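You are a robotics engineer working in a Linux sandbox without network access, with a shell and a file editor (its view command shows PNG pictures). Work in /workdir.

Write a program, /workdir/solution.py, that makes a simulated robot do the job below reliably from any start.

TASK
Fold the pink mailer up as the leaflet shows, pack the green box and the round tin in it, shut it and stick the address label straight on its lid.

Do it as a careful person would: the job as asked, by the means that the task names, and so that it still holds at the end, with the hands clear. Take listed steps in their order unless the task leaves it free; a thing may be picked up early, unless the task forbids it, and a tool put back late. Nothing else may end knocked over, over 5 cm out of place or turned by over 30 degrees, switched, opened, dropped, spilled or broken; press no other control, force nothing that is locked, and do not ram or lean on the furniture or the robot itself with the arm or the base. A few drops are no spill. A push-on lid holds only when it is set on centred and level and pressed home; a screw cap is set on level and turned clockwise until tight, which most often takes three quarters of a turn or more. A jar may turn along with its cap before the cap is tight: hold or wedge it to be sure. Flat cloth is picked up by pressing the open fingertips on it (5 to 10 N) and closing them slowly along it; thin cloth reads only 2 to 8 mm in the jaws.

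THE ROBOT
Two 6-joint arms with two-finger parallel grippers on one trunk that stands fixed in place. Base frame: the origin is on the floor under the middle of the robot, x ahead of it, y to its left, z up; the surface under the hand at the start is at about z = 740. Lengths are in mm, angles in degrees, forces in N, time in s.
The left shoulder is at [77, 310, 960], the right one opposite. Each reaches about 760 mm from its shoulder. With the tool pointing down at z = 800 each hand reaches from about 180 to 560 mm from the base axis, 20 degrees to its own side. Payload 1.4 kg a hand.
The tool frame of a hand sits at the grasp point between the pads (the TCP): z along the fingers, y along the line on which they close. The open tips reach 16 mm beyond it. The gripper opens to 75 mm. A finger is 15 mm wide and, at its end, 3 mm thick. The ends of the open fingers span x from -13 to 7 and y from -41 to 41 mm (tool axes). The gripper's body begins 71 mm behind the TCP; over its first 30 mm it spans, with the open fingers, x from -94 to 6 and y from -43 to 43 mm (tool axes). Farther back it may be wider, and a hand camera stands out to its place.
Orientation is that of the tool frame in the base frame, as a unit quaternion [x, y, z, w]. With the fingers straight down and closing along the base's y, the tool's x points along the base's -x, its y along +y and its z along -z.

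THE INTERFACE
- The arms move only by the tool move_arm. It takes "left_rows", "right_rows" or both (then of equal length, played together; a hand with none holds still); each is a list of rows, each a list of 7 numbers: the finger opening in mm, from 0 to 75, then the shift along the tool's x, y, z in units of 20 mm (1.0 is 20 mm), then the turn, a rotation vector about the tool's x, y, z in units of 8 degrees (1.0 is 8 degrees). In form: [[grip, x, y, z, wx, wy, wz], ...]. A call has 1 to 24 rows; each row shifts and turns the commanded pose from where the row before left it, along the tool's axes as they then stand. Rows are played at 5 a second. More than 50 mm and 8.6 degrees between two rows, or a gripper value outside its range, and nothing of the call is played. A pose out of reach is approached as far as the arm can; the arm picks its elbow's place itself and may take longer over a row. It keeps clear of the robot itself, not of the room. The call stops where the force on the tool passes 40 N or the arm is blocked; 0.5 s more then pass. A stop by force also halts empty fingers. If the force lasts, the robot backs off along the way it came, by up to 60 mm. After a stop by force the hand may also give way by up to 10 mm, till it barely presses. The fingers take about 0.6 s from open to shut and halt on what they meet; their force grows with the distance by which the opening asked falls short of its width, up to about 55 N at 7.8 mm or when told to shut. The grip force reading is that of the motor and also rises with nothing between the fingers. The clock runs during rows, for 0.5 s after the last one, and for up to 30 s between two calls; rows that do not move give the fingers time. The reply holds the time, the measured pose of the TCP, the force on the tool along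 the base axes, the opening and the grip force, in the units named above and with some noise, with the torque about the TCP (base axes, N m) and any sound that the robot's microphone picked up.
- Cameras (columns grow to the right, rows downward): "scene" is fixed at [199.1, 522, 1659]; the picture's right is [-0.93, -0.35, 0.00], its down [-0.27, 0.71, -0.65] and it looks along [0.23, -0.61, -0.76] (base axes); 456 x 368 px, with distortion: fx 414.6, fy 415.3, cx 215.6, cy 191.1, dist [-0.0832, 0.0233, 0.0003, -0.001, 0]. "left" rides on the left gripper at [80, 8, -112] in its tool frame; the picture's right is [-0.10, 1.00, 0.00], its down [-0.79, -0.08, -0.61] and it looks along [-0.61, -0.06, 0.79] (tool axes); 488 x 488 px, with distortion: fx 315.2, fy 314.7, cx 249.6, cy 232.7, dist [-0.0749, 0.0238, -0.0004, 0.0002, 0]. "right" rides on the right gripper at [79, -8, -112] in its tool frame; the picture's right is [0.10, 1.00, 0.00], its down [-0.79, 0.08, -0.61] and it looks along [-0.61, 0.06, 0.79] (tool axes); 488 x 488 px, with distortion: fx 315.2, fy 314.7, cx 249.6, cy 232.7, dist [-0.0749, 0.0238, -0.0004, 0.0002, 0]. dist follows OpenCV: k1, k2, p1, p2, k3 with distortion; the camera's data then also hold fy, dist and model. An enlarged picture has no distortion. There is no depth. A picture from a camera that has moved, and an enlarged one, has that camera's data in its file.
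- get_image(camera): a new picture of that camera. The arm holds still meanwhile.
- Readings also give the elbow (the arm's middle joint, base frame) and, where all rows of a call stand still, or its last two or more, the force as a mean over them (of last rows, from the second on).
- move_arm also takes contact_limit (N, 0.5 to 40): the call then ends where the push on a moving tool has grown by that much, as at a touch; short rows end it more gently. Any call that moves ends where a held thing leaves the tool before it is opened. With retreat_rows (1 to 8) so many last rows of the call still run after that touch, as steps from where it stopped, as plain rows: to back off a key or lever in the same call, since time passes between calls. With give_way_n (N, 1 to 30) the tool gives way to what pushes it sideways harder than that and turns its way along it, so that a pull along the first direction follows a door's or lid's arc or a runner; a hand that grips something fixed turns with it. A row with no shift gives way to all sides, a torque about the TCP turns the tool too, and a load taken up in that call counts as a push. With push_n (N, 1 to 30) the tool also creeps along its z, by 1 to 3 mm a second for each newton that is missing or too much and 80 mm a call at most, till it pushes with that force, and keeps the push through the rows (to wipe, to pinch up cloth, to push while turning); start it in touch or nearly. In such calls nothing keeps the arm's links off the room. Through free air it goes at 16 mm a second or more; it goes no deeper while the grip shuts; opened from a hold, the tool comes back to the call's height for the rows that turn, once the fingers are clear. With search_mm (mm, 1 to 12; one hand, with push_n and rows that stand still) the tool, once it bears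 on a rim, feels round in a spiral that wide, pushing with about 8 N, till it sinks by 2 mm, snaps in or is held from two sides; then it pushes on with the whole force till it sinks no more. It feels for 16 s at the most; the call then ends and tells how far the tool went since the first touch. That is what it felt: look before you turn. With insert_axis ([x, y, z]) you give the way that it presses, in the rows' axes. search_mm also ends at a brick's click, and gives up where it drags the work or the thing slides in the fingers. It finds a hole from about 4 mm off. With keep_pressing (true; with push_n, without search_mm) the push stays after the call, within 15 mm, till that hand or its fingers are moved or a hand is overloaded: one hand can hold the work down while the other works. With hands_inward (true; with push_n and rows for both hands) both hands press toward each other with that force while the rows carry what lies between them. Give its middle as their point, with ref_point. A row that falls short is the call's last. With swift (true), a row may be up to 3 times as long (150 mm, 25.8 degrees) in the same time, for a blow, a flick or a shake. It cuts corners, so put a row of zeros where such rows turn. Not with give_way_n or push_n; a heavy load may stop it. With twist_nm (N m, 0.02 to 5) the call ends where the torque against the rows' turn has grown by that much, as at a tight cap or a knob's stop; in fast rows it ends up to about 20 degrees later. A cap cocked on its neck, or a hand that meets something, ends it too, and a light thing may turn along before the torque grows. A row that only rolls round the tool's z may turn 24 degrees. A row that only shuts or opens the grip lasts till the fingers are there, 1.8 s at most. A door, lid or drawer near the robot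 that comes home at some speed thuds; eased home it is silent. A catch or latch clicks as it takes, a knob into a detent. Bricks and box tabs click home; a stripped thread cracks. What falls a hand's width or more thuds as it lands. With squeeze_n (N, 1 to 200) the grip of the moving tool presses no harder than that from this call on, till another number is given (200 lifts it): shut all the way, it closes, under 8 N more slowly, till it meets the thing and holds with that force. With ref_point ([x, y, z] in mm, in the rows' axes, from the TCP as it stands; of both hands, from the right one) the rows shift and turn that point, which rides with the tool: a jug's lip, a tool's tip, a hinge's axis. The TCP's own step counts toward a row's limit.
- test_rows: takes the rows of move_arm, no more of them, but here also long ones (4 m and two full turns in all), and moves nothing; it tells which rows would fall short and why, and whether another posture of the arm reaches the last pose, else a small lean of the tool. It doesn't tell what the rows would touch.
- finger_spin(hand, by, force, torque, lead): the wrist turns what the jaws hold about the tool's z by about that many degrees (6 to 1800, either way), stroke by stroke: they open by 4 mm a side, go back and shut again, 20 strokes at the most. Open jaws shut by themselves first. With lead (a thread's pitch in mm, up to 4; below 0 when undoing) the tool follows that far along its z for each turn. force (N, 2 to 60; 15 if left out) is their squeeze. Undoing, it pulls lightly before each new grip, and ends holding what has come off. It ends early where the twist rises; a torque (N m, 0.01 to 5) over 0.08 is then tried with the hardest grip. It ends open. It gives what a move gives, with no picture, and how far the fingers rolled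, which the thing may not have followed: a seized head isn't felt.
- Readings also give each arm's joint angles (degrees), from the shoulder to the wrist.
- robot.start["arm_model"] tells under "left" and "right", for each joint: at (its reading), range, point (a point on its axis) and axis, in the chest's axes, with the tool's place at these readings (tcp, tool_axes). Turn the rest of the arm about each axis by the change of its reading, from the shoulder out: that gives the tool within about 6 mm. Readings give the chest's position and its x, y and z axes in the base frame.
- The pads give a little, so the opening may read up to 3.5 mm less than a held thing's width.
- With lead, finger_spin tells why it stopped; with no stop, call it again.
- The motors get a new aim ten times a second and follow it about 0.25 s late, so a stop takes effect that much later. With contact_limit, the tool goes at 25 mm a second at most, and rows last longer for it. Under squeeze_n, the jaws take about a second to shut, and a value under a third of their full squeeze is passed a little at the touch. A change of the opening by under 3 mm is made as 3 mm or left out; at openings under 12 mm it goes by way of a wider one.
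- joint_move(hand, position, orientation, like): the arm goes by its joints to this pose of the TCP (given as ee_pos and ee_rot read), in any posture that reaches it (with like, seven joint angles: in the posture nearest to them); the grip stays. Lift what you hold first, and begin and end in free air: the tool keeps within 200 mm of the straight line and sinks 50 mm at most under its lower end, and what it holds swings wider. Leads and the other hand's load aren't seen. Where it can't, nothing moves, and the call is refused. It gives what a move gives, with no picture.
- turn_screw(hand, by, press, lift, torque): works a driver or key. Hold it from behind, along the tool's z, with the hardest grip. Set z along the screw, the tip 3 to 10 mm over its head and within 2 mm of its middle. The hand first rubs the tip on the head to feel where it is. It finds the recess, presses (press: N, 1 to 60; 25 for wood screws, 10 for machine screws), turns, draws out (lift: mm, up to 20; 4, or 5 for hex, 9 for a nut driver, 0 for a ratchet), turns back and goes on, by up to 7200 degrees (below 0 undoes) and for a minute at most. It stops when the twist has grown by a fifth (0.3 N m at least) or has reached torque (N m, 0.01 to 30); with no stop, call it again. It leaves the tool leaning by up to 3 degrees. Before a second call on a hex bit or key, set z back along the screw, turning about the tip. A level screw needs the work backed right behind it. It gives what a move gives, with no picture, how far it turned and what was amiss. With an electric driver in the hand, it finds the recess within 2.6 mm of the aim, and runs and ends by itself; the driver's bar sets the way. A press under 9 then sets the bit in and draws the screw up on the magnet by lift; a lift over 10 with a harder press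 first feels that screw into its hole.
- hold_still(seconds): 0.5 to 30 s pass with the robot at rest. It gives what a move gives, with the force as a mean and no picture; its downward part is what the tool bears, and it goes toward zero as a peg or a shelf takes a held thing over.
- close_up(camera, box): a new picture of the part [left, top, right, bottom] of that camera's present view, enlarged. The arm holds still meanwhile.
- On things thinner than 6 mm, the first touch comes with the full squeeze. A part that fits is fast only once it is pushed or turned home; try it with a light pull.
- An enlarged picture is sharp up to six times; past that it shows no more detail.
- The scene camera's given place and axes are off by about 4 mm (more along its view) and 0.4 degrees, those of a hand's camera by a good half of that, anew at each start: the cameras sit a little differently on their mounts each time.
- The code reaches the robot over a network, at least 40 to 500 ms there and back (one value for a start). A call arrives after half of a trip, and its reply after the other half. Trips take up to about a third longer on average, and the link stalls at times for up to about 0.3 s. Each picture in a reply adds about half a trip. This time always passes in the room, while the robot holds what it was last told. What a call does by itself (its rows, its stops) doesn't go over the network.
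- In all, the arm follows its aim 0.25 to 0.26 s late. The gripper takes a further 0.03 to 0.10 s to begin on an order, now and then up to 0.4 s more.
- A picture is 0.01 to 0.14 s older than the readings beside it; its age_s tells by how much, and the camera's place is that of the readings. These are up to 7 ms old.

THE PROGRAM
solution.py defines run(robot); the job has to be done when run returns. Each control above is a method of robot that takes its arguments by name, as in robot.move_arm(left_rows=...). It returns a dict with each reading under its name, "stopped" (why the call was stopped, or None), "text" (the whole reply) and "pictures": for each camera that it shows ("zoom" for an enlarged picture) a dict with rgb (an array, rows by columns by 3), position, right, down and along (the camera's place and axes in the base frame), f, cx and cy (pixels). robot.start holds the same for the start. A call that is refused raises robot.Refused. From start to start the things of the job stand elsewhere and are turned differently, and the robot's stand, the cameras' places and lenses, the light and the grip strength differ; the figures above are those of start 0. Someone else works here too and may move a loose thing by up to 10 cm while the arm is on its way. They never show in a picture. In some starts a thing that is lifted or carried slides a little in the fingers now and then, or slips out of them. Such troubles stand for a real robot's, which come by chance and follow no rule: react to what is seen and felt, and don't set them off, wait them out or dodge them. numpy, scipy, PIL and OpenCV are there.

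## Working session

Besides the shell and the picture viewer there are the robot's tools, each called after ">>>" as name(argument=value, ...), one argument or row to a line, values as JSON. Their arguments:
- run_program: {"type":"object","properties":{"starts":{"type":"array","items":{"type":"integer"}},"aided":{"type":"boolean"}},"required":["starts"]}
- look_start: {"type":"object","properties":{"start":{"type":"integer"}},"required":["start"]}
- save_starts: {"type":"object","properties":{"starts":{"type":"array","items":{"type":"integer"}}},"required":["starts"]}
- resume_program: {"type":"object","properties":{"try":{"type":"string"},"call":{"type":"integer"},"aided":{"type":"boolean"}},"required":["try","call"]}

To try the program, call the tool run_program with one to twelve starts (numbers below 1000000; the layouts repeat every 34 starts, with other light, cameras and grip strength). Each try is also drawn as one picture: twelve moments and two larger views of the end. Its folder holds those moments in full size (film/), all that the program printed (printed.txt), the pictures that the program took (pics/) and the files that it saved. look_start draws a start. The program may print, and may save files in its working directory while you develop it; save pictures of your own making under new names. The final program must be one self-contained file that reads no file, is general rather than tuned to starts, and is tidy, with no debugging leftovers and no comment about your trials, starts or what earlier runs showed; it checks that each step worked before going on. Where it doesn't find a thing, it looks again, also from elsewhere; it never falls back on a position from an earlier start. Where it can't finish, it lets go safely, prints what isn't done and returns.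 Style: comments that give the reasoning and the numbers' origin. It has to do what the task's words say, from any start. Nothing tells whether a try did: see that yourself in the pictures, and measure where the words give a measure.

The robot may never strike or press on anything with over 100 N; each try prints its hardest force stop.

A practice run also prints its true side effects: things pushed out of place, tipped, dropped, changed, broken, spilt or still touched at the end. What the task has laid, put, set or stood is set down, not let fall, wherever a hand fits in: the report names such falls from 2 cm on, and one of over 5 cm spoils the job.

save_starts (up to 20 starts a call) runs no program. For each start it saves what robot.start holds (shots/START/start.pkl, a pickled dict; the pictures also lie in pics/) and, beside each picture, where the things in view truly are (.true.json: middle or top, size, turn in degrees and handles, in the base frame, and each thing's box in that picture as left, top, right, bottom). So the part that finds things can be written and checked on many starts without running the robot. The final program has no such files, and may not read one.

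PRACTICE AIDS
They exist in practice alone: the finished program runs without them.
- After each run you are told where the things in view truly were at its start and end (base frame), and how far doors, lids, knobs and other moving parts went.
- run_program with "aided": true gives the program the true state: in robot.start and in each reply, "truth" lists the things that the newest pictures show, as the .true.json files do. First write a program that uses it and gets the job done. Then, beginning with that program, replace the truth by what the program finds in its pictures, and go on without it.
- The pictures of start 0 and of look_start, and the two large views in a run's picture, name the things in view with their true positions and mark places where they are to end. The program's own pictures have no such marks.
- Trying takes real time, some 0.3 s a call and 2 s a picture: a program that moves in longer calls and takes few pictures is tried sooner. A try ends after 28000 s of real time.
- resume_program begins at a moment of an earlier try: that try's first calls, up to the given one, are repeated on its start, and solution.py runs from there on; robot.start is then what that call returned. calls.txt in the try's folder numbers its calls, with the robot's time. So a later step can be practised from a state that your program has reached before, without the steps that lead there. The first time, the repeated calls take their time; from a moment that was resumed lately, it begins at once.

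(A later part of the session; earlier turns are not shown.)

```bash
cd /workdir; for r in 034 039; do awk '/^def run\(robot\)/{f=1} f' runs/${r}_start5/solution.py | head -24 | cut -c1-220; grep ">>" runs/${r}_start5/log.txt | head -12 | cut -c1-110; done
```

```text
def run(robot):
    j=back(robot,'033_start5/s2'); h=j.hands
    h.move(left=[lid(j,88,97,45,100,(-1,0,0),-21,90),lid(j,88,97,45,62,(-1,0,0),-21,90)],speed=60); j.note()
    h.move(left=[lid(j,90,93,20,62,off=-8)]+[lid(j,90,92,0)]*4,speed=60); j.note()
    h.move(left=[lid(j,90,90,0,push=(-1,0,-9),M=130)],speed=60); j.note()
    h.move(right=[At(h.pose('right')[0]+[0,0,3]),j.at((-20,-70,50)),j.at((-20,-230,140))]); j.note(); keep(j,'s0')
    h.move(left=[lid(j,B,B,0,push=(0,0,-9),M=130+(B-90)*2) for B in (100,110,120)],speed=60); j.note()
    h.move(left=[lid(j,B,B,0,push=(0,0,-10),M=130+(B-90)*3) for B in (130,138)],speed=60); j.note()
    h.move(left=[lid(j,B,B,0,push=(0,0,-(B-70)/7),M=(B-80)*3) for B in (125,110,95)],speed=60); j.note()
    h.move(left=[lid(j,88,88,0,shift=(25,0,0))],speed=60); j.note(); keep(j,'s1')
    h.move(left=[lid(j,88,88,50,shift=(25,0,0))]*3+[lid(j,88,88,50,shift=(25,0,0),out=100)]); j.look(); keep(j,'s2')
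#25   >> M[336.0, -79.0, 741.0] 3.0 tilt 0 Lw=10 Lbe=9 lid=6 B=82 tuck=-2
#27   >> M[334.0, -78.0, 742.0] 4.0 tilt 0 Lw=3 lid=16 Lbe=9 B=76 tuck=-4
#29   >> M[334.0, -78.0, 741.0] 4.0 tilt 0 Lw=2 lid=15 Lbe=9 B=76 tuck=-1
#31   >> M[334.0, -78.0, 741.0] 4.0 tilt 0 Lw=2 lid=15 Lbe=9 tuck=-1 B=76
#33   >> M[324.0, -89.0, 742.0] 0.0 tilt 0 Lw=4 lid=14 Lbe=8 tuck=-1 Lt=1 B=106
#36   >> M[328.0, -93.0, 741.0] -1.0 tilt 0 Lw=2 lid=3 Lbe=1 tuck=-1 Lt=1 B=128
#38   >> M[328.0, -94.0, 745.0] -3.0 tilt 2 Lw=6 lid=1 Lbe=6 tuck=-1 Lo=2 B=95 Lt=1
#40   >> M[351.0, -102.0, 750.0] -1.0 tilt 4 Lw=4 lid=3 Lbe=6 tuck=-1 B=84 Lo=2 Lt=1
#42   >> M[348.0, -98.0, 741.0] 1.0 tilt 0 Lw=5 tuck=-1 Lbe=6 Rbe=-1 lid=1
def run(robot):
    j=back(robot,'034_start5/s0'); h=j.hands
    sh=(35,20,0)
    h.move(left=[lid(j,90,90,0,shift=(0,0,2)),lid(j,90,90,0,shift=(35,20,2)),lid(j,90,90,0,push=(0,0,-9),M=130,shift=sh)],speed=80); j.note()
    h.move(left=[lid(j,B,B,0,push=(0,0,-9),M=130+(B-90)*4,shift=sh) for B in (100,110,120,130,140)],speed=80); j.note()
    wait(h,14); j.note()
    h.move(left=[lid(j,B,B,0,push=(0,0,-(B-70)/7),M=(B-80)*3,shift=sh) for B in (125,110,95)]+[lid(j,85,85,0,shift=(25,20,0))],speed=80)
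    h.move(left=[lid(j,85,85,50,shift=(25,20,0))]*3+[lid(j,85,85,50,shift=(25,20,0),out=100)]); expect(j,back=79); 
    if DRY: j.mailer.origin+=[20,20,0]
    j.look(); keep(j,'s0')
    a,b=j.hold_base('left',22,58,pitch=42,grip=38)
    h.move(left=[j.at((22,200,170),held(90,42),38),j.at((22,110,110))]+a,right=[j.at((-79,-65,90),held(-90,10),75)]); h.move(left=b,speed=40); j.note()
    j.pinch('right','front',(-41.5,-60),(-111.5,-60),-90,12,lean=34); expect(j,front=13); j.look(); keep(j,'s1')
    F0=j.mailer.folds['front']; s0=57.5*sind(F0)
    w=fr(j,F0,s0,-12,50,0,gap=7)
    h.move(right=[At(w.tip+[0,0,45],w.R,50),At(w.tip+[0,0,10])]); h.move(right=[At(w.tip-[0,0,1]),At(w.tip+[0,0,1])],speed=40)
    def P_(t): return fr(j,t,np.interp(t,[F0,40,90],[s0+1,16,15]),np.interp(t,[30,80,135],[-12,0,10]),np.interp(t,[40,90],[50,30]),np.interp(t,[F0,50,90,135],[1.5,4.5,5.5,7]))
    for lo,hi in ((F0,36),(40,56),(60,76),(80,101),(105,141)):
        ts=np.arange(lo,hi,5.); h.move(right=[P_(t) for t in ts],speed=60); log('cmd',ts[-1]); j.note(front=ts[-1])
    wait(h,14); j.note()
    h.move(right=[P_(t) for t in (125,110)]+[fr(j,t,15,0,30,0) for t in (95,80,70)],speed=60)
    h.move(right=[At(h.goal['right'].tip+[0,0,50])]); expect(j,front=79); j.look(); keep(j,'s2')
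#33   >> M[351.0, -80.0, 744.0] 5.0 tilt 2 Lw=-2 lid=15 Lbe=9 tuck=-1 B=73 Lo=2 Lt=1
#35   >> M[343.0, -77.0, 742.0] -3.0 tilt 0 Lw=5 lid=31 Lbe=8 Lo=-1 tuck=-1 Lfe=1 Lt=1 B=110 F=1
#37   >> M[354.0, -78.0, 741.0] -3.0 tilt 0 Lw=2 Lfe=1 lid=4 Lbe=-1 Lt=1 tuck=-1 F=1 B=136
#40   >> M[356.0, -80.0, 741.0] -2.0 tilt 0 Lw=6 tuck=-1 Lbe=4 lid=2 Rbe=-1
#43   >> M[357.0, -80.0, 741.0] -3.0 tilt 0 Lbe=4 B=72 Lt=1 Lw=4 Lfe=1 F=1 lid=1
#48   >> M[357.0, -80.0, 741.0] -3.0 tilt 0 Lbe=4 B=65 Lt=1 Lfe=1 Lw=4
#50   >> M[357.0, -80.0, 741.0] -3.0 tilt 0 Lbe=4 B=65 Lt=1 Lfe=1 Lw=4
#54   >> M[357.0, -80.0, 741.0] -3.0 tilt 0 Lbe=4 B=65 Lt=1 Lfe=1 Lw=4
#56   >> M[357.0, -80.0, 741.0] -3.0 tilt 0 Lbe=4 B=65 Lt=1 Lfe=1 Lw=4
#58   >> M[357.0, -80.0, 741.0] -3.0 tilt 0 Lbe=4 B=65 Lt=1 Lfe=1 Lw=4 Rbe=-1
#60   >> M[357.0, -80.0, 741.0] -3.0 tilt 0 Lbe=4 B=65 Lt=1 Rbe=-1 Lfe=1 Lw=4
#62   >> M[357.0, -80.0, 741.0] -3.0 tilt 0 Lbe=4 B=65 Rbe=-1 Lt=1 Lfe=1
```

```bash
cd /workdir; ls; wc -l src/*; cat mk.sh
```

```text
__pycache__
dev
dry.sh
last.sh
mk.sh
old
pics
runs
shots
solution.py
src
start0
tmp
   202 src/a_core.py
    70 src/b_shape.py
   140 src/c_model.py
   140 src/d_see.py
   153 src/e_hands.py
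    27 src/f_calibrate.py
   117 src/g_bench.py
   181 src/h_ways.py
   169 src/i_worker.py
    99 src/j_planner.py
   567 src/k_job.py
   173 src/z_dev.py
  2038 total
#!/bin/bash
# usage: mk.sh < experiment   : solution.py = src + dev aids + experiment
cd /workdir; cat > tmp/exp.py; cat src/[a-y]_*.py src/z_dev.py tmp/exp.py > solution.py; python3 -m py_compile solution.py
```

```bash
cd /workdir; cat src/a_core.py src/b_shape.py src/c_model.py
```

```text
import re
from contextlib import suppress

import cv2
import numpy as np
from scipy.ndimage import distance_transform_edt, map_coordinates
from scipy.optimize import least_squares
from scipy.spatial import cKDTree
from scipy.spatial.transform import Rotation

SIDES = ("left", "right")
SIGN = {"left": 1, "right": -1}
OTHER = {"left": "right", "right": "left"}
UP = np.array([0.0, 0.0, 1.0])
TABLE = 740.0
TIP = 16.0  # the fingertips reach this far beyond the TCP


class Failed(Exception):
    """A step that cannot be finished; the text says why."""


# ---------------------------------------------------------------------------- geometry
# All of it works on single values and on stacks of them. Angles are in degrees.

def vec(*x):
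    return np.array(x, float)


def norm(v):
    return np.linalg.norm(v, axis=-1)


def unit(v):
    return v / np.maximum(norm(v), 1e-9)[..., None]


def cross(a, b):
    a, b = np.asarray(a, float), np.asarray(b, float)
    return a[..., [1, 2, 0]] * b[..., [2, 0, 1]] - a[..., [2, 0, 1]] * b[..., [1, 2, 0]]


def apply(R, v):
    return (R @ np.asarray(v, float)[..., None])[..., 0]


def inverse(R):
    return np.swapaxes(R, -1, -2)


def sind(a):
    return np.sin(np.radians(a))


def cosd(a):
    return np.cos(np.radians(a))


def atand(y, x):
    return np.degrees(np.arctan2(y, x))


def wrap(a, period=360):
    return (a + period / 2) % period - period / 2


def turn(rotvec):
    """Rotation matrix of a rotation vector."""
    w = np.radians(np.asarray(rotvec, float))
    a = norm(w)[..., None, None] / np.pi
    K = cross(np.eye(3), w[..., None, :])
    return np.eye(3) + np.sinc(a) * K + 0.5 * np.sinc(a / 2) ** 2 * (K @ K)


def turn_of(R):
    return Rotation.from_matrix(R).as_rotvec(degrees=True)


def rx(a):
    return turn(np.multiply.outer(a, [1, 0, 0]))


def ry(a):
    return turn(np.multiply.outer(a, [0, 1, 0]))


def rz(a):
    return turn(np.multiply.outer(a, UP))


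def held(az, pitch=0.0, lean=0.0):
    """A hand's orientation: fingers down with the camera's side facing the bearing az, then its top
    tipped by pitch towards that side, and the whole leant by lean towards az + 90."""
    return rz(az) @ rx(-lean) @ ry(pitch) @ np.diag([1.0, -1.0, -1.0])


def grid(*axes):
    return np.stack(np.meshgrid(*axes, indexing="ij"), -1).reshape(-1, len(axes)).astype(float)


# ---------------------------------------------------------------------------- the arms

class Arm:
    """One arm's kinematics: as the motors read it, and as it truly stands."""

    USED = [0, 1, 3, 4, 5, 6]  # the third of the seven listed joints does not move
    # The errors that calibration finds, with the spread expected of each: joint zeros (degrees),
    # sag (degrees per N m of gravity), play towards the side that gravity pulls to (degrees),
    # the mount's tilt and shift, and the camera's turn and shift on the gripper.
    SPREAD = np.r_[[1.5] * 3, [3.5] * 3, 0.01, 0.06, 0.1, 0.15, 0.15, 0.01, [0.03] * 3, [0.1] * 3,
                   0.4, 0.5, 0.1, [10.0] * 3, [0.25] * 3, [2.0] * 3]
    USUAL = np.r_[[0.0] * 6, 0.0, 0.03, 0.05, 0.25, 0.2, 0.0, [0.0] * 3, [0.1] * 3,
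                  0.0, -0.7, 0.0, [0.0] * 9]
    STIFFNESS = vec(80, 80, 80, 10, 10, 10)  # N m per radian, from the joints' lag under a push

    def __init__(self, start, side):
        model, chest = start["arm_model"][side], np.array(start["chest position"], float)
        self.at = np.array(model["at"])[self.USED]
        self.range = np.array(model["range"])[self.USED]
        self.points = np.array(model["point"])[self.USED] + chest
        self.axes = unit(np.array(model["axis"])[self.USED])
        self.tcp = np.array(model["tcp"]) + chest
        self.tool = Rotation.from_matrix(np.array(model["tool_axes"]).T).as_matrix()
        self.errors = self.USUAL.copy()
        # With the upper arm upright and the rest pointing ahead, the links' sizes can be read off.
        p, R, P, A = self.chain(vec(0, 0, 90, 0, 90, 0))
        wrist = vec(P[4, 0], P[4, 1], P[5, 2])
        self.wrist = R.T @ (wrist - p)
        self.shoulder = P[1, 0] - P[0, 0], P[1, 2]
        self.links = norm(P[2] - P[1]), norm(P[3] - P[2]), wrist[0] - P[3, 0]
        self.bend = atand(P[3, 2] - P[2, 2], P[3, 0] - P[2, 0])
        self.sense = np.sign([A[0, 2], A[4, 2], A[5, 0]])

    def chain(self, q):
        """TCP, tool axes, and each joint's point and axis at the joint readings q."""
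        steps = turn(self.axes * (q - self.at)[..., None])
        R, t, points, axes = np.eye(3), np.zeros(q.shape[:-1] + (3,)), [], []
        for k, (point, axis) in enumerate(zip(self.points, self.axes)):
            points.append(R @ point + t)
            R = R @ steps[..., k, :, :]
            axes.append(R @ axis)
            t = points[-1] - R @ point
        return R @ self.tcp + t, R @ self.tool, np.stack(points, -2), np.stack(axes, -2)

    def real(self, q, errors=None):
        """Like chain, with the calibrated errors. The links' masses are rough; calibration scales them."""
        e = self.errors if errors is None else errors
        p, R, P, A = self.chain(q)
        middles = np.concatenate([(P[..., :4, :] + P[..., 1:5, :]) / 2, P[..., 5:, :],
                                  (p + R @ vec(-38, 0, -100))[..., None, :]], -2)
        borne = np.triu(np.ones((6, 6))) * 9.81e-3 * vec(0, 1.3, 1.0, 0.45, 0.4, 0.7)
        load = (A * cross(borne @ middles - P * borne.sum(1)[:, None], -UP)).sum(-1)
        p, R, P, A = self.chain(q + e[:6] + e[6:12] * load + e[12:18] * np.tanh(load / 0.05))
        Q = turn(e[18:21])
        t = self.points[0] + e[21:24] - Q @ self.points[0]
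        return p @ Q.T + t, Q @ R, P @ Q.T + t, A @ Q.T

    def camera(self, q, mount, errors=None):
        """The true place and axes of the hand's camera, from its given ones in the tool's axes."""
        e = self.errors if errors is None else errors
        p, R = self.real(q, e)[:2]
        return p + apply(R, mount[0] + e[27:30]), R @ turn(e[24:27]) @ mount[1]

    def ideal(self, p, R):
        """Joint angles of the faultless arm, elbow up. A pose too far off gets an overstretched elbow."""
        upper, fore, hand = self.links
        wrist = p + R @ self.wrist - self.points[0] * [1, 1, 0]
        bearing = atand(wrist[..., 1], wrist[..., 0])
        L = rz(-bearing) @ R
        pitch, yaw = atand(L[..., 0, 2], L[..., 2, 2]) % 360, np.degrees(np.arcsin(L[..., 1, 2].clip(-1, 1)))
        x = apply(rz(-yaw) @ ry(90 - pitch), L[..., 0])
        out = norm(wrist[..., :2]) - hand * sind(pitch) - self.shoulder[0]
        up = wrist[..., 2] - hand * cosd(pitch) - self.shoulder[1]
        cosine = (out ** 2 + up ** 2 - upper ** 2 - fore ** 2) / (2 * upper * fore)
        elbow = np.degrees(np.arccos(cosine.clip(-1, 1)))
        lift = atand(out, up) - atand(fore * sind(elbow), upper + fore * cosd(elbow))
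        elbow = elbow + self.bend
        return np.stack([self.sense[0] * bearing, lift, elbow - 100 * (cosine - 1).clip(0),
                         wrap(pitch - lift - elbow), 90 + self.sense[1] * yaw,
                         self.sense[2] * atand(x[..., 1], -x[..., 2])], -1)

    def solve(self, tip, R, rounds=4):
        """Joint readings at which the fingertips truly have this pose."""
        q = wanted = self.ideal(tip - TIP * R[..., 2], R)
        for _ in range(rounds):
            q = q + wrap(wanted - self.ideal(*self.real(q)[:2])).clip(-12, 12)
        return np.where(wanted[..., 2:3] < self.bend + 8, wanted, q)

    def lead(self, q, push, twist=(0, 0, 0)):
        """The joints are springs: for a force at the fingertips the command must run ahead this far."""
        p, R, P, A = self.chain(q)
        torque = apply(cross(A, (p + TIP * R[..., 2])[..., None, :] - P), push) + apply(A, twist)
        return np.degrees(torque / 1000 / self.STIFFNESS)

    def allowed(self, q):
        """The nearest joint angles that the arm can take."""
        return q.clip(np.maximum(self.range[:, 0] + 0.5, [-360, -360, self.bend + 6, -360, -360, -360]), self.range[:, 1] - 0.5)

    def margin(self, q):
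        """Degrees left to the nearest joint stop; a nearly straight elbow counts as one."""
        stops = np.minimum(q - self.range[:, 0], self.range[:, 1] - q).min(-1)
        return np.minimum(stops, (q[..., 2] - self.bend - 12) / 2)


def hand_spheres(opening):
    """The gripper as spheres (x, y, z, radius) in tool axes, from its given size and its outline."""
    out = []
    for z, back, thick in ((12, -7, 3), (4, -14, 4), (-6, -23, 5.5), (-18, -33, 8), (-30, -44, 12),
                           (-43, -58, 17), (-57, -90, 23)):
        r = max(thick / 2, 2.5)
        for x in np.linspace(6 - r, back + r, int((6 - back) / max(1.6 * r, 9)) + 1):
            out += [(x, s * (opening + thick) / 2, z, r) for s in (-1, 1)]
    out += [(x, y, -77, 11) for x in np.linspace(-84, -4, 5) for y in np.linspace(-33, 33, 4)]
    out += [(-44, 0, z, 30) for z in (-105, -130, -155, -180)] + [(-84, 0, -97, 15)]
    out += [(x, 0, -122, 7) for x in (0, 15, 30, 45, 60)] + [(88, 0, -120, 17)]
    return np.array(out, float)


SHUT, SPREADING = hand_spheres(0), hand_spheres(1) - hand_spheres(0)


def hand_at(p, R, opening):
    spheres = SHUT + np.multiply.outer(opening, SPREADING)
    centres = spheres[..., :3] @ inverse(R) + p[..., None, :]
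    return np.concatenate([centres, np.broadcast_to(SHUT[:, 3:], centres.shape[:-1] + (1,))], -1)


def links_at(p, R, P, A):
    """Spheres of the wrist's motors, the forearm, the elbow and the upper arm, from what Arm.chain gives."""
    elbow, knuckle, axis = P[..., 2, :], P[..., 3, :], A[..., 3, :]
    wrist = p + R @ vec(-44, 0, -167)
    out, ridge = unit(P[..., 4, :] - wrist), unit(cross(knuckle - elbow, axis))
    spheres = [(wrist + out * d, 34) for d in (50, 68)] + [(knuckle + axis * d, 34) for d in (-12, 12)]
    spheres += [((wrist + out * 55) * (1 - f) + (knuckle + out * 25) * f, 26) for f in (0.5, 0.9)]
    spheres += [((elbow + ridge * 45) * (1 - f) + knuckle * f, 36) for f in np.linspace(0.1, 0.85, 6)]
    spheres += [(elbow * (1 - f) + P[..., 1, :] * f, 48) for f in np.linspace(-0.15, 1, 6)]
    return np.stack([np.concatenate([c, np.full(c.shape[:-1] + (1,), r)], -1) for c, r in spheres], -2)


def arm_at(chain, opening):
    return np.concatenate([hand_at(chain[0], chain[1], opening), links_at(*chain)], -2)


def sphere_gap(a, b):
    squares = (a[..., :3] ** 2).sum(-1)[..., None] + (b[..., :3] ** 2).sum(-1)[..., None, :] - 2 * a[..., :3] @ inverse(b[..., :3])
    return (np.sqrt(squares.clip(0)) - a[..., :, None, 3] - b[..., None, :, 3]).min((-1, -2))


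def corner_gap(beyond, spheres):
    """Least gap of spheres whose middles lie so far beyond each face of a square-edged body."""
    return (norm(np.maximum(beyond, 0)) + np.minimum(beyond.max(-1), 0) - spheres[..., 3]).min(-1)


def body_gap(spheres):
    """An arm's gap to where the robot refuses to go, as test_rows reports it: the stand (x < 155 and
    z < 852), the post on its axis, and 10 mm round the arm's own shoulder."""
    return np.min([corner_gap(spheres[..., :-2, [0, 2]] - [155, 852], spheres[..., :-2, :]),
                   (norm(spheres[..., :2]) - spheres[..., 3]).min(-1),
                   sphere_gap(spheres[..., :-14, :], spheres[..., -3:, :]) - 10], 0)


class Block:
    """A level box: its middle, the bearing of its first side, and its size."""

    def __init__(self, centre, yaw, size):
        self.centre, self.yaw, self.size = np.array(centre, float), yaw, np.array(size, float)

    def at(self, *offset):
        return self.centre + rz(self.yaw) @ offset

    def gap(self, spheres):
        return corner_gap(np.abs((spheres[..., :3] - self.centre) @ rz(self.yaw)) - self.size / 2, spheres)


# ---------------------------------------------------------------------------- the mailer
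# Its own axes: u runs towards the lid, v to the left, z up, from the table under the base's middle.

CARD = 2.8  # thickness of the board


class Panel:
    """A convex piece of the flat blank, hinged to its parent along a line through `hinge`."""

    def __init__(self, parent, hinge, out, outline):
        self.parent, self.hinge, self.out = parent, vec(*hinge, CARD / 2), vec(*out, 0)
        self.axis = cross(self.out, UP)
        corners = np.c_[outline, np.full(len(outline), CARD / 2)]
        if cross(corners, np.roll(corners, -1, 0))[:, 2].sum() < 0:
            corners = corners[::-1]
        sides = np.roll(corners, -1, 0) - corners
        self.corners, self.normals = corners, unit(cross(sides, UP))
        self.offsets = (corners * self.normals).sum(1)
        steps = [(k, (np.arange(n) + 0.5) / n) for k, n in enumerate(np.round(norm(sides) / 6).astype(int)) if n]
        self.rim = np.vstack([corners[k] + np.outer(f, sides[k]) for k, f in steps])
        self.rim_normals = np.vstack([np.tile(self.normals[k], (len(f), 1)) for k, f in steps])
        face = grid(np.arange(-108, 270, 18), np.arange(-207, 210, 18), [CARD / 2])
        self.face = face[self.beside(face) < -2]

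    def beside(self, points):
        """How far points of the flat blank lie outside this panel."""
        return (points @ self.normals.T - self.offsets).max(-1)


def blank():
    """The panels, measured on pictures of the flat blank."""
    def both(half):
        return half + [(u, -v) for u, v in half[::-1]]

    rounding = [(250 + 18.5 * cosd(a), 54 + 18.5 * sind(a)) for a in np.linspace(90, 0, 5)]
    panels = {
        "base": Panel(None, (0, 0), (1, 0), both([(-54, 88.3), (54, 88.3)])),
        "front": Panel("base", (-54, 0), (-1, 0), both([(-111.5, 85.3), (-54, 85.3)])),
        "back": Panel("base", (54, 0), (1, 0), both([(54, 85.3), (111.8, 85.3)])),
        "lid": Panel("back", (112, 0), (1, 0), both([(112, 77.5), (216, 77.5)])),
        "tuck": Panel("lid", (216, 0), (1, 0), both([(216, 72.5)] + rounding)),
    }
    ear = [(57, 85.3), (57, 131), (61, 135), (94.5, 135), (108.5, 110.3), (110.3, 85.3)]
    wing = [(114, 77.5), (119, 92), (126, 102), (136, 110.5), (159, 126), (193, 126), (209, 77.5)]
    for side, s in SIGN.items():
        for name, parent, crease, outline in (
                ("front ear", "front", 85, [(-u, v) for u, v in ear]),
                ("back ear", "back", 85, ear),
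                ("wing", "lid", 77, wing),
                ("outer", "base", 88.3, [(-55.5, 88.3), (-55.5, 146.3), (55.5, 146.3), (55.5, 88.3)]),
                ("top", side + " outer", 146.3, [(-51.2, 146.3), (-51, 153.1), (51, 153.1), (51.2, 146.3)]),
                ("inner", side + " top", 153.1, [(-51, 153.1), (-48.4, 209.4), (48.4, 209.4), (51, 153.1)])):
            panels[f"{side} {name}"] = Panel(parent, (0, s * crease), (0, s), [(u, s * v) for u, v in outline])
    for name, panel in panels.items():
        # A rim point is on a cut edge unless the panel's parent or child goes on from there.
        kin = [p for n, p in panels.items() if n == panel.parent or p.parent == name]
        panel.cut = np.min([p.beside(panel.rim + panel.rim_normals) for p in kin], 0) > 0
        panel.line = [name] + (panels[panel.parent].line if panel.parent else [])
    return panels


PANELS = blank()


class Mailer:
    """Where the mailer's base lies, and how far each crease is folded (degrees from flat)."""

    def __init__(self, origin, R, folds=None):
        self.origin, self.R = np.array(origin, float), R
        self.folds = {name: 0.0 for name in PANELS} | (folds or {})
        self.yaw = atand(R[1, 0], R[0, 0])
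        # For each panel (R, t), which take a point of the flat blank to where it now is.
        self.frames = {}
        creases = turn([panel.axis * self.folds[name] for name, panel in PANELS.items()])
        for (name, panel), crease in zip(PANELS.items(), creases):
            Q, t = self.frames.get(panel.parent, (R, self.origin))
            self.frames[name] = Q @ crease, t + (Q - Q @ crease) @ panel.hinge

    def folded(self, folds):
        return Mailer(self.origin, self.R, self.folds | folds)

    def placed(self, x, y, yaw):
        return Mailer((x, y, TABLE), rz(yaw), self.folds)

    @property
    def place(self):
        return vec(*self.origin[:2], self.yaw)

    def at(self, *point):
        return self.origin + self.R @ point

    def spot(self, name, u, v):
        """Where this point of the flat blank now is."""
        R, t = self.frames[name]
        return R @ [u, v, CARD / 2] + t

    def points(self, kind):
        """All the panels' rim or face points."""
        return np.vstack([getattr(PANELS[name], kind) @ R.T + t for name, (R, t) in self.frames.items()])

    def gap(self, spheres):
        gaps = []
        for name, (R, t) in self.frames.items():
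            p = (spheres[..., :3] - t) @ R
            gaps.append(np.hypot(np.maximum(PANELS[name].beside(p), 0), p[..., 2] - CARD / 2) - spheres[..., 3])
        return np.min(gaps, 0).min(-1) - CARD / 2

    def hits(self, eye, points):
        """For each panel and point: how far before the point the ray from the eye meets the panel
        (below 0: behind the point; NaN: it misses)."""
        out = []
        for name, (R, t) in self.frames.items():
            start, way = (eye - t) @ R, (points - eye) @ R
            share = (CARD / 2 + np.sign(start[2]) * CARD / 2 - start[2]) / (way[:, 2] + 1e-9)
            inside = (PANELS[name].beside(start + share[:, None] * way) < 0) & (share > 0)
            out.append(np.where(inside, (1 - share) * norm(way), np.nan))
        return np.array(out)

    def edges(self, eye):
        """Where pink ends, seen from the eye: along the silhouette, and on both sides of a cut edge,
        whose flutes are cream. Gives points, ways out of the pink, and each one's panel number."""
        rim, out, face, cut, owner = (np.concatenate(part) for part in zip(*[
            (p.rim @ R.T + t, p.rim_normals @ R.T, np.tile(R[:, 2], (len(p.rim), 1)), p.cut, np.full(len(p.rim), k))
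            for k, (p, (R, t)) in enumerate(zip(PANELS.values(), self.frames.values()))]))
        sight = unit(eye - rim)
        facing = (face * sight).sum(1)
        near = rim + face * np.sign(facing)[:, None] * CARD / 2
        far = 2 * rim - near
        across = unit(cross(cross(face, out), sight))
        across *= np.sign((across * out).sum(1))[:, None]
        others = np.arange(len(PANELS))[:, None] != owner
        shown = ~((self.hits(eye, near) > 2) & others).any(0) & (np.abs(facing) > 0.2)
        cream = cut & ((out * sight).sum(1) > 0.45)
        beyond = np.where(others, self.hits(eye, np.where(cream[:, None], far, near) + 2.5 * across), np.nan)
        backed, covered = np.isfinite(beyond).any(0), (beyond > -2.5).any(0)
        first, second = shown & (cream | ~backed) & ~covered, shown & cream & backed & ~covered
        return (np.vstack([near[first], far[second]]), np.vstack([across[first], -across[second]]),
                np.r_[owner[first], owner[second]])
```

```bash
cd /workdir; cat src/d_see.py src/e_hands.py src/f_calibrate.py
```

```text
# ---------------------------------------------------------------------------- seeing

def sample(image, pixels, outside=0.0):
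    return map_coordinates(image, np.moveaxis(pixels[..., ::-1], -1, 0), order=1, cval=outside)


def pick(mask, pixels):
    """The mask's values at the nearest pixels; 0 outside the picture."""
    k = (pixels + 1.5).clip(0, np.array(mask.shape[::-1]) + 1).astype(int)
    return np.pad(mask, 1)[k[..., 1], k[..., 0]]


class View:
    """A picture, the place of its camera, and the robot's spheres that may hide things in it."""

    def __init__(self, picture, robot):
        self.rgb = np.asarray(picture["rgb"])
        self.eye = np.array(picture["position"], float)
        self.R = Rotation.from_matrix(np.array([picture[k] for k in ("right", "down", "along")]).T).as_matrix()
        self.focal = vec(picture["f"], picture.get("fy", picture["f"]))
        self.middle = vec(picture["cx"], picture["cy"])
        self.dist = np.array(picture.get("dist", np.zeros(5)), float)
        self.robot = robot
        # Red plus blue over green tells the board from the table, the wall and white paper
        # in any light: it reads 0.19 to 0.35 of red plus green on the board and under 0.06 on those.
        # In an overexposed picture red cannot pass 255, which leaves less of the difference.
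        r, g, b = cv2.split(cv2.GaussianBlur(self.rgb.astype(np.float32), (0, 0), 0.7))
        self.tint = r + b - 2 * g
        room = 0.62 * np.maximum(255 - g, 9)
        self.pink = (self.tint > np.minimum(0.115 * (r + g), room)) & (r - g > np.minimum(18, room)) & (b > 0.8 * g)
        # The gripper, the stand and the feeder are nearly black, and may hide the board's edge.
        dark = cv2.erode((np.maximum(r, g) < 85).astype(np.uint8), np.ones((5, 5)))
        self.dark = cv2.dilate(dark, np.ones((13, 13))) > 0
        self.border = None

    def project(self, points):
        d = (points - self.eye) @ self.R
        xy = (d[..., :2] / np.maximum(d[..., 2:], 1e-3)).clip(-1.5, 1.5)
        k1, k2, p1, p2, _ = self.dist
        r2 = (xy ** 2).sum(-1, keepdims=True)
        xy = xy * (1 + k1 * r2 + k2 * r2 ** 2 + 2 * (xy @ [p2, p1])[..., None]) + r2 * [p2, p1]
        return xy * self.focal + self.middle

    def onto(self, pixels, z):
        """The points at height z that these pixels show."""
        xy = cv2.undistortPoints(((pixels - self.middle) / self.focal).reshape(-1, 1, 2), np.eye(3), self.dist)
        rays = np.c_[xy[:, 0], np.ones(len(xy))] @ self.R.T
        return self.eye + rays * (z - self.eye[2]) / np.minimum(rays[:, 2:], -1e-3)

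    def within(self, pixels):
        return ((pixels > 3) & (pixels < np.array(self.rgb.shape[1::-1]) - 4)).all(-1)

    def sees(self, points, margin=5):
        """Which points are in the picture, and not behind the robot or within margin of its outline."""
        rays, centres = points - self.eye, self.robot[:, :3] - self.eye
        along = unit(rays) @ centres.T
        near = (centres ** 2).sum(1) - along ** 2 < (self.robot[:, 3] + margin * np.minimum(along / 200, 1)) ** 2
        pixels = self.project(points)
        return self.within(pixels) & ~pick(self.dark, pixels) & ~(near & (along > 25) & (along < norm(rays)[:, None] + 5)).any(1)

    def contour(self):
        """The border of the pink, to a part of a pixel: points and ways out of it."""
        if self.border is None:
            mask = self.pink.astype(np.uint8)
            pixels = np.argwhere((mask > cv2.erode(mask, cv2.getStructuringElement(cv2.MORPH_CROSS, (3, 3)))) & ~self.dark)[:, ::-1]
            soft = cv2.GaussianBlur(mask.astype(np.float32), (0, 0), 1.3)
            ways = -unit(np.stack([cv2.Sobel(soft, -1, *d)[pixels[:, 1], pixels[:, 0]] for d in ((1, 0), (0, 1))], -1))
            steps = np.arange(-2.5, 3.6, 0.5)
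            profile = sample(self.tint, pixels[:, None] + steps[:, None] * ways[:, None])
            fall = profile[:, :-2] - profile[:, 2:]
            weight = np.maximum(fall - 0.5 * fall.max(1, keepdims=True), 1e-6)
            points = pixels + (weight @ steps[1:-1] / weight.sum(1))[:, None] * ways
            self.border = np.vstack([points, [-1e3, -1e3]]), np.vstack([ways, [1, 0]])
        return self.border


def search(views, mailer, places):
    """Of these places (x, y, yaw), the one where the most of the mailer falls on pink."""
    local = (mailer.points("face") - mailer.origin) @ mailer.R
    points = local @ inverse(rz(places[:, 2])) + np.c_[places[:, :2], np.full(len(places), mailer.origin[2])][:, None]
    score = np.zeros(len(places))
    for view in views:
        # A miss counts double, unless the robot may be in the way there.
        value = np.where(view.pink, 1, -2).astype(np.int8)
        hidden = view.dark.astype(np.uint8)
        for pixel, depth, radius in zip(view.project(view.robot[:, :3]), (view.robot[:, :3] - view.eye) @ view.R[:, 2], view.robot[:, 3]):
            if depth > 25:
                cv2.circle(hidden, pixel.astype(int).tolist(), int(view.focal[0] * (radius + 4) / depth), 1, -1)
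        score += pick(np.where((hidden > 0) & ~view.pink, 0, value), view.project(points)).sum(1)
    return mailer.placed(*places[score.argmax()])


def around(place, reach, step, swing, turn_step):
    shifts = np.arange(-reach, reach + 0.1, step)
    return place + grid(shifts, shifts, np.arange(-swing, swing + 0.1, turn_step))


def fit(views, guess, loose=None, free=(8, 8, 0.3, 0.1, 0.1, 4), gates=(12, 9, 6, 4, 3, 2, 1.5)):
    """Moves the model until its edges lie on those in the pictures. `free` is how far the guess may
    be off (shift, then turn, along x, y, z), `loose` the same for named creases; edges are matched
    within the gates (mm). The result has `support`, the share of its visible edges that was found,
    `found`, their number, and `doubt`, the covariance of the pose and those creases."""
    loose = loose or {}
    prior = 1 / np.r_[free, list(loose.values())] ** 2
    moves = np.array([[name in panel.line for name in loose] for panel in PANELS.values()]).reshape(len(PANELS), -1)
    x, mailer = np.zeros(len(prior)), guess
    for gate in gates:
        normal, pull, misses = np.diag(prior), -prior * x, []
        for view in views:
            points, ways, owner = mailer.edges(view.eye)
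            keep = view.sees(points)
            points, ways, owner = points[keep], ways[keep], owner[keep]
            pixels = view.project(points)
            step = view.project(points + ways) - pixels
            scale, (border, border_ways) = norm(step), view.contour()
            # Nearest in place and direction: a quarter turn counts like twice the gate.
            weight = 1.4 * gate * (np.median(scale) if len(scale) else 1)
            far, nearest = cKDTree(np.c_[border, weight * border_ways]).query(np.c_[pixels, weight * unit(step)])
            slope = np.stack([((view.project(points + d) - pixels) * border_ways[nearest]).sum(1) for d in np.eye(3)], -1)
            slope = np.maximum((slope * ways).sum(1), 0.3 * scale)
            miss = ((border[nearest] - pixels) * border_ways[nearest]).sum(1) / slope
            miss = np.where(far < 1.6 * gate * scale + 1.5, miss, 99)
            columns = [ways, np.radians(cross(points - mailer.origin, ways))]
            for k, name in enumerate(loose):
                R, t = mailer.frames[name]
                lever = cross(points - R @ PANELS[name].hinge - t, ways) @ (R @ PANELS[name].axis)
                columns.append(np.radians(lever * moves[owner, k])[:, None])
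            J = np.hstack(columns)
            trust = np.maximum(1 - (miss / (1.6 * gate)) ** 2, 0) ** 2 / (0.7 + gate / 4) ** 2
            normal, pull = normal + (J.T * trust) @ J, pull + J.T @ (trust * miss)
            misses.append(miss)
        x = x + np.linalg.solve(normal, pull)
        mailer = Mailer(guess.origin + x[:3], turn(x[3:6]) @ guess.R,
                        guess.folds | {name: guess.folds[name] + d for name, d in zip(loose, x[6:])})
    misses = np.abs(np.concatenate(misses))
    mailer.found = (misses < 1.6).sum()
    mailer.support, mailer.doubt = mailer.found / max(len(misses), 1), np.linalg.inv(normal)
    return mailer


# ---------------------------------------------------------------------------- moving

class At:
    """A point of a hand's way: the middle between the fingertips, the tool's axes, the opening, and
    the force (N) and torque (N mm) that the fingertips are to exert there."""

    def __init__(self, tip, R, grip, push=(0, 0, 0), twist=(0, 0, 0)):
        self.tip, self.R, self.grip = np.array(tip, float), R, grip
        self.push, self.twist = np.array(push, float), np.array(twist, float)

    def but(self, **changes):
        return At(**vars(self) | changes)

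    def off(self, *shift, out=0.0, grip=None):
        """Without force, shifted, and drawn back along the fingers by `out`."""
        return At(self.tip + (shift or 0) - out * self.R[:, 2], self.R, self.grip if grip is None else grip)

    def into(self, side, origin, yaw):
        """A point of a left hand's way in a thing's own axes, as this hand's in the base frame."""
        mirror = np.diag([1, SIGN[side], 1])
        M = rz(yaw) @ mirror
        return At(origin + M @ self.tip, M @ self.R @ mirror, self.grip, M @ self.push, SIGN[side] * M @ self.twist)

    def towards(self, goal, share):
        a, b = vars(self), vars(goal)
        return At(R=self.R @ turn(share * turn_of(self.R.T @ goal.R)), **{k: a[k] + share * (b[k] - a[k]) for k in a if k != "R"})


def stack(way, name):
    return np.array([getattr(at, name) for at in way], float)


class Track:
    """One row for each way point, with the joint angles to command there."""

    def __init__(self, arm, way, rests=None):
        rests = arm.solve(stack(way, "tip"), stack(way, "R")) if rests is None else rests
        self.way, self.aims = way, arm.allowed(rests + arm.lead(rests, stack(way, "push"), stack(way, "twist")))


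class Hands:
    """Moves both hands and takes their pictures, in true (calibrated) coordinates."""

    FRICTION = vec(0.12, 0.38, 0.35, 0.25, 0.2, 0.17)  # degrees by which each joint trails when it moves

    def __init__(self, robot):
        self.robot, self.reply, self.heard = robot, robot.start, ""
        self.arm = {side: Arm(robot.start, side) for side in SIDES}
        self.goal = {side: At(*self.pose(side), self.width(side)) for side in SIDES}
        # The last command is the wished joint angles, plus friction's lag on the side `slack` (-1 to 1)
        # to which each joint last moved, plus a trim for what the joints are found to be off besides.
        self.aim, self.wish, self.slack, self.trim = ({side: np.zeros(6) for side in SIDES} for _ in range(4))
        self.adrift = set()
        for side in SIDES:
            self.anchor(side)

    def joints(self, side):
        return np.array(self.reply[side + "_joint angles"])[Arm.USED]

    def pose(self, side, q=None):
        p, R = self.arm[side].real(self.joints(side) if q is None else q)[:2]
        return p + TIP * R[:, 2], R

    def width(self, side):
        return float(self.reply[side + "_width"])

    def spheres(self, side):
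        return arm_at(self.arm[side].real(self.joints(side)), self.width(side))

    def halted(self, side):
        """After a stop the command is the pose that was measured then, a few millimetres from this one."""
        self.aim[side] = self.wish[side] = self.joints(side)
        self.goal[side] = At(*self.pose(side), self.goal[side].grip)
        self.adrift.add(side)

    def anchor(self, side):
        """Rows are steps from the last command. In free air, a joint move makes that known exactly."""
        self.halted(side)
        p, R = self.arm[side].chain(self.aim[side])[:2]
        with suppress(self.robot.Refused):
            self.reply = self.robot.joint_move(hand=side, position=p.tolist(), like=np.insert(self.aim[side], 2, 0).tolist(),
                                               orientation=Rotation.from_matrix(R).as_quat().tolist())
            self.adrift.remove(side)

    def commands(self, side, wishes):
        slacks = []
        for step in np.diff(np.vstack([self.wish[side], wishes]), axis=0):
            self.slack[side] = (self.slack[side] + step / 0.15).clip(-1, 1)
            slacks.append(self.slack[side])
        return self.arm[side].allowed(wishes + self.trim[side] + self.FRICTION * slacks)

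    def retrim(self, side):
        """For a hand that has come to rest in free air: the next move makes up for what it is off."""
        miss = self.wish[side] - self.joints(side)
        self.trim[side] = (self.trim[side] + 0.5 * miss * (np.abs(self.slack[side]) == 1)).clip(-1.5, 1.5)
        self.wish[side] = self.joints(side)

    def track(self, side, way, speed):
        """Straight lines through the way points. A newton moves the command by up to 7 mm, so a
        change of force is spread over several rows too."""
        rows, here = [], self.goal[side]
        for goal in way:
            n = int(np.ceil(max(norm(goal.tip - here.tip) / (0.2 * speed), norm(turn_of(here.R.T @ goal.R)) / 7,
                                norm(goal.push - here.push) / 2.5, 1) - 1e-3))
            rows += [here.towards(goal, (k + 1) / n) for k in range(n)]
            here = goal
        return Track(self.arm[side], rows)

    def play(self, tracks, **options):
        """Plays tracks for one hand or both together. Gives the number of rows that are left when
        the robot stops early, and why it did."""
        length = max(len(track.way) for track in tracks.values())
        for first in range(0, length, 24):
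            rows, numbers, aims = {}, {}, {}
            for side, track in tracks.items():
                k = numbers[side] = np.arange(first, min(first + 24, length)).clip(0, len(track.way) - 1)
                aims[side] = self.commands(side, track.aims[k])
                p, R = self.arm[side].chain(np.vstack([self.aim[side], aims[side]]))[:2]
                back = inverse(R[:-1])
                rows[side + "_rows"] = np.c_[stack(track.way, "grip")[k].clip(0, 75), apply(back, np.diff(p, axis=0)) / 20,
                                             turn_of(back @ R[1:]) / 8]
            steps = np.vstack(list(rows.values()))
            if norm(steps[:, 1:4]).max() > 2.45 or norm(steps[:, 4:]).max() > 1.06:
                options = options | {"swift": True}
            try:
                self.reply = self.robot.move_arm(**{name: r.tolist() for name, r in rows.items()}, **options)
            except self.robot.Refused as why:
                return length - first, str(why)
            self.heard += "".join(re.findall(r"heard:.*", self.reply["text"]))
            for side, k in numbers.items():
                self.aim[side], self.wish[side], self.goal[side] = aims[side][-1], tracks[side].aims[k[-1]], tracks[side].way[k[-1]]
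            stop = re.search(r"(?:stopped in|out of reach).*?row (\d+).*", self.reply["text"])
            if stop or self.reply["stopped"]:
                why = stop[0] if stop else self.reply["stopped"]
                for side in SIDES:
                    self.halted(side)
                return length - first - (int(stop[1]) - 1 if stop else 0), why
        return 0, None

    def wait(self, seconds):
        self.reply = self.robot.hold_still(seconds=seconds)

    def view(self, camera):
        """A new picture; a hand's camera gets its calibrated place."""
        view = View(self.robot.get_image(camera=camera)["pictures"][camera], np.vstack([self.spheres(side) for side in SIDES]))
        if camera in SIDES:
            view.side, view.joints = camera, self.joints(camera)
            p, R = self.arm[camera].chain(view.joints)[:2]
            view.mount = R.T @ (view.eye - p), R.T @ view.R
            view.eye, view.R = self.arm[camera].camera(view.joints, view.mount)
        return view


def calibrate(arms, sights, place):
    """Finds the arms' errors and the blank's place (x, y, yaw) with which all sights agree. A sight
    is a hand's view with the flat blank fitted to it. Gives the place and each sight's misfit."""
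    usual, spread, n = np.tile(Arm.USUAL, 2), np.tile(Arm.SPREAD, 2), len(Arm.USUAL)
    # Besides the fit's own doubt, the joints repeat to about 0.4 mm and 0.1 degrees.
    weights = np.array([np.linalg.cholesky(np.linalg.inv(blank.doubt + np.diag([0.16] * 3 + [0.01] * 3))).T for _, blank in sights])
    seen = np.array([(blank.origin - view.eye) @ view.R for view, blank in sights])
    turned = np.array([view.R.T @ blank.R for view, blank in sights])
    joints, *mounts = (np.array(part) for part in zip(*[(view.joints, *view.mount) for view, _ in sights]))
    own = [np.array([view.side == side for view, _ in sights]) for side in SIDES]

    def misfits(x):
        eye, R = np.zeros((len(sights), 3)), np.zeros((len(sights), 3, 3))
        for side, k, errors in zip(SIDES, own, np.split(usual + spread * x[3:], 2)):
            eye[k], R[k] = arms[side].camera(joints[k], [part[k] for part in mounts], errors)
        return apply(weights, np.c_[eye + apply(R, seen) - [*x[:2], TABLE], turn_of(R @ turned @ rz(-x[2]))])

    x = np.r_[place, (np.r_[arms["left"].errors, arms["right"].errors] - usual) / spread]
    trust = np.ones((len(sights), 1))
    for _ in range(3):  # a sight that disagrees with the rest loses its weight
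        x = least_squares(lambda x: np.r_[(trust * misfits(x)).ravel(), x[3:]], x, method="lm", ftol=1e-3).x
        trust = 1 / np.hypot(1, norm(misfits(x)) / 5)[:, None]
    for side, errors in zip(SIDES, np.split(usual + spread * x[3:], 2)):
        arms[side].errors = errors
    return x[:3], norm(misfits(x))
```

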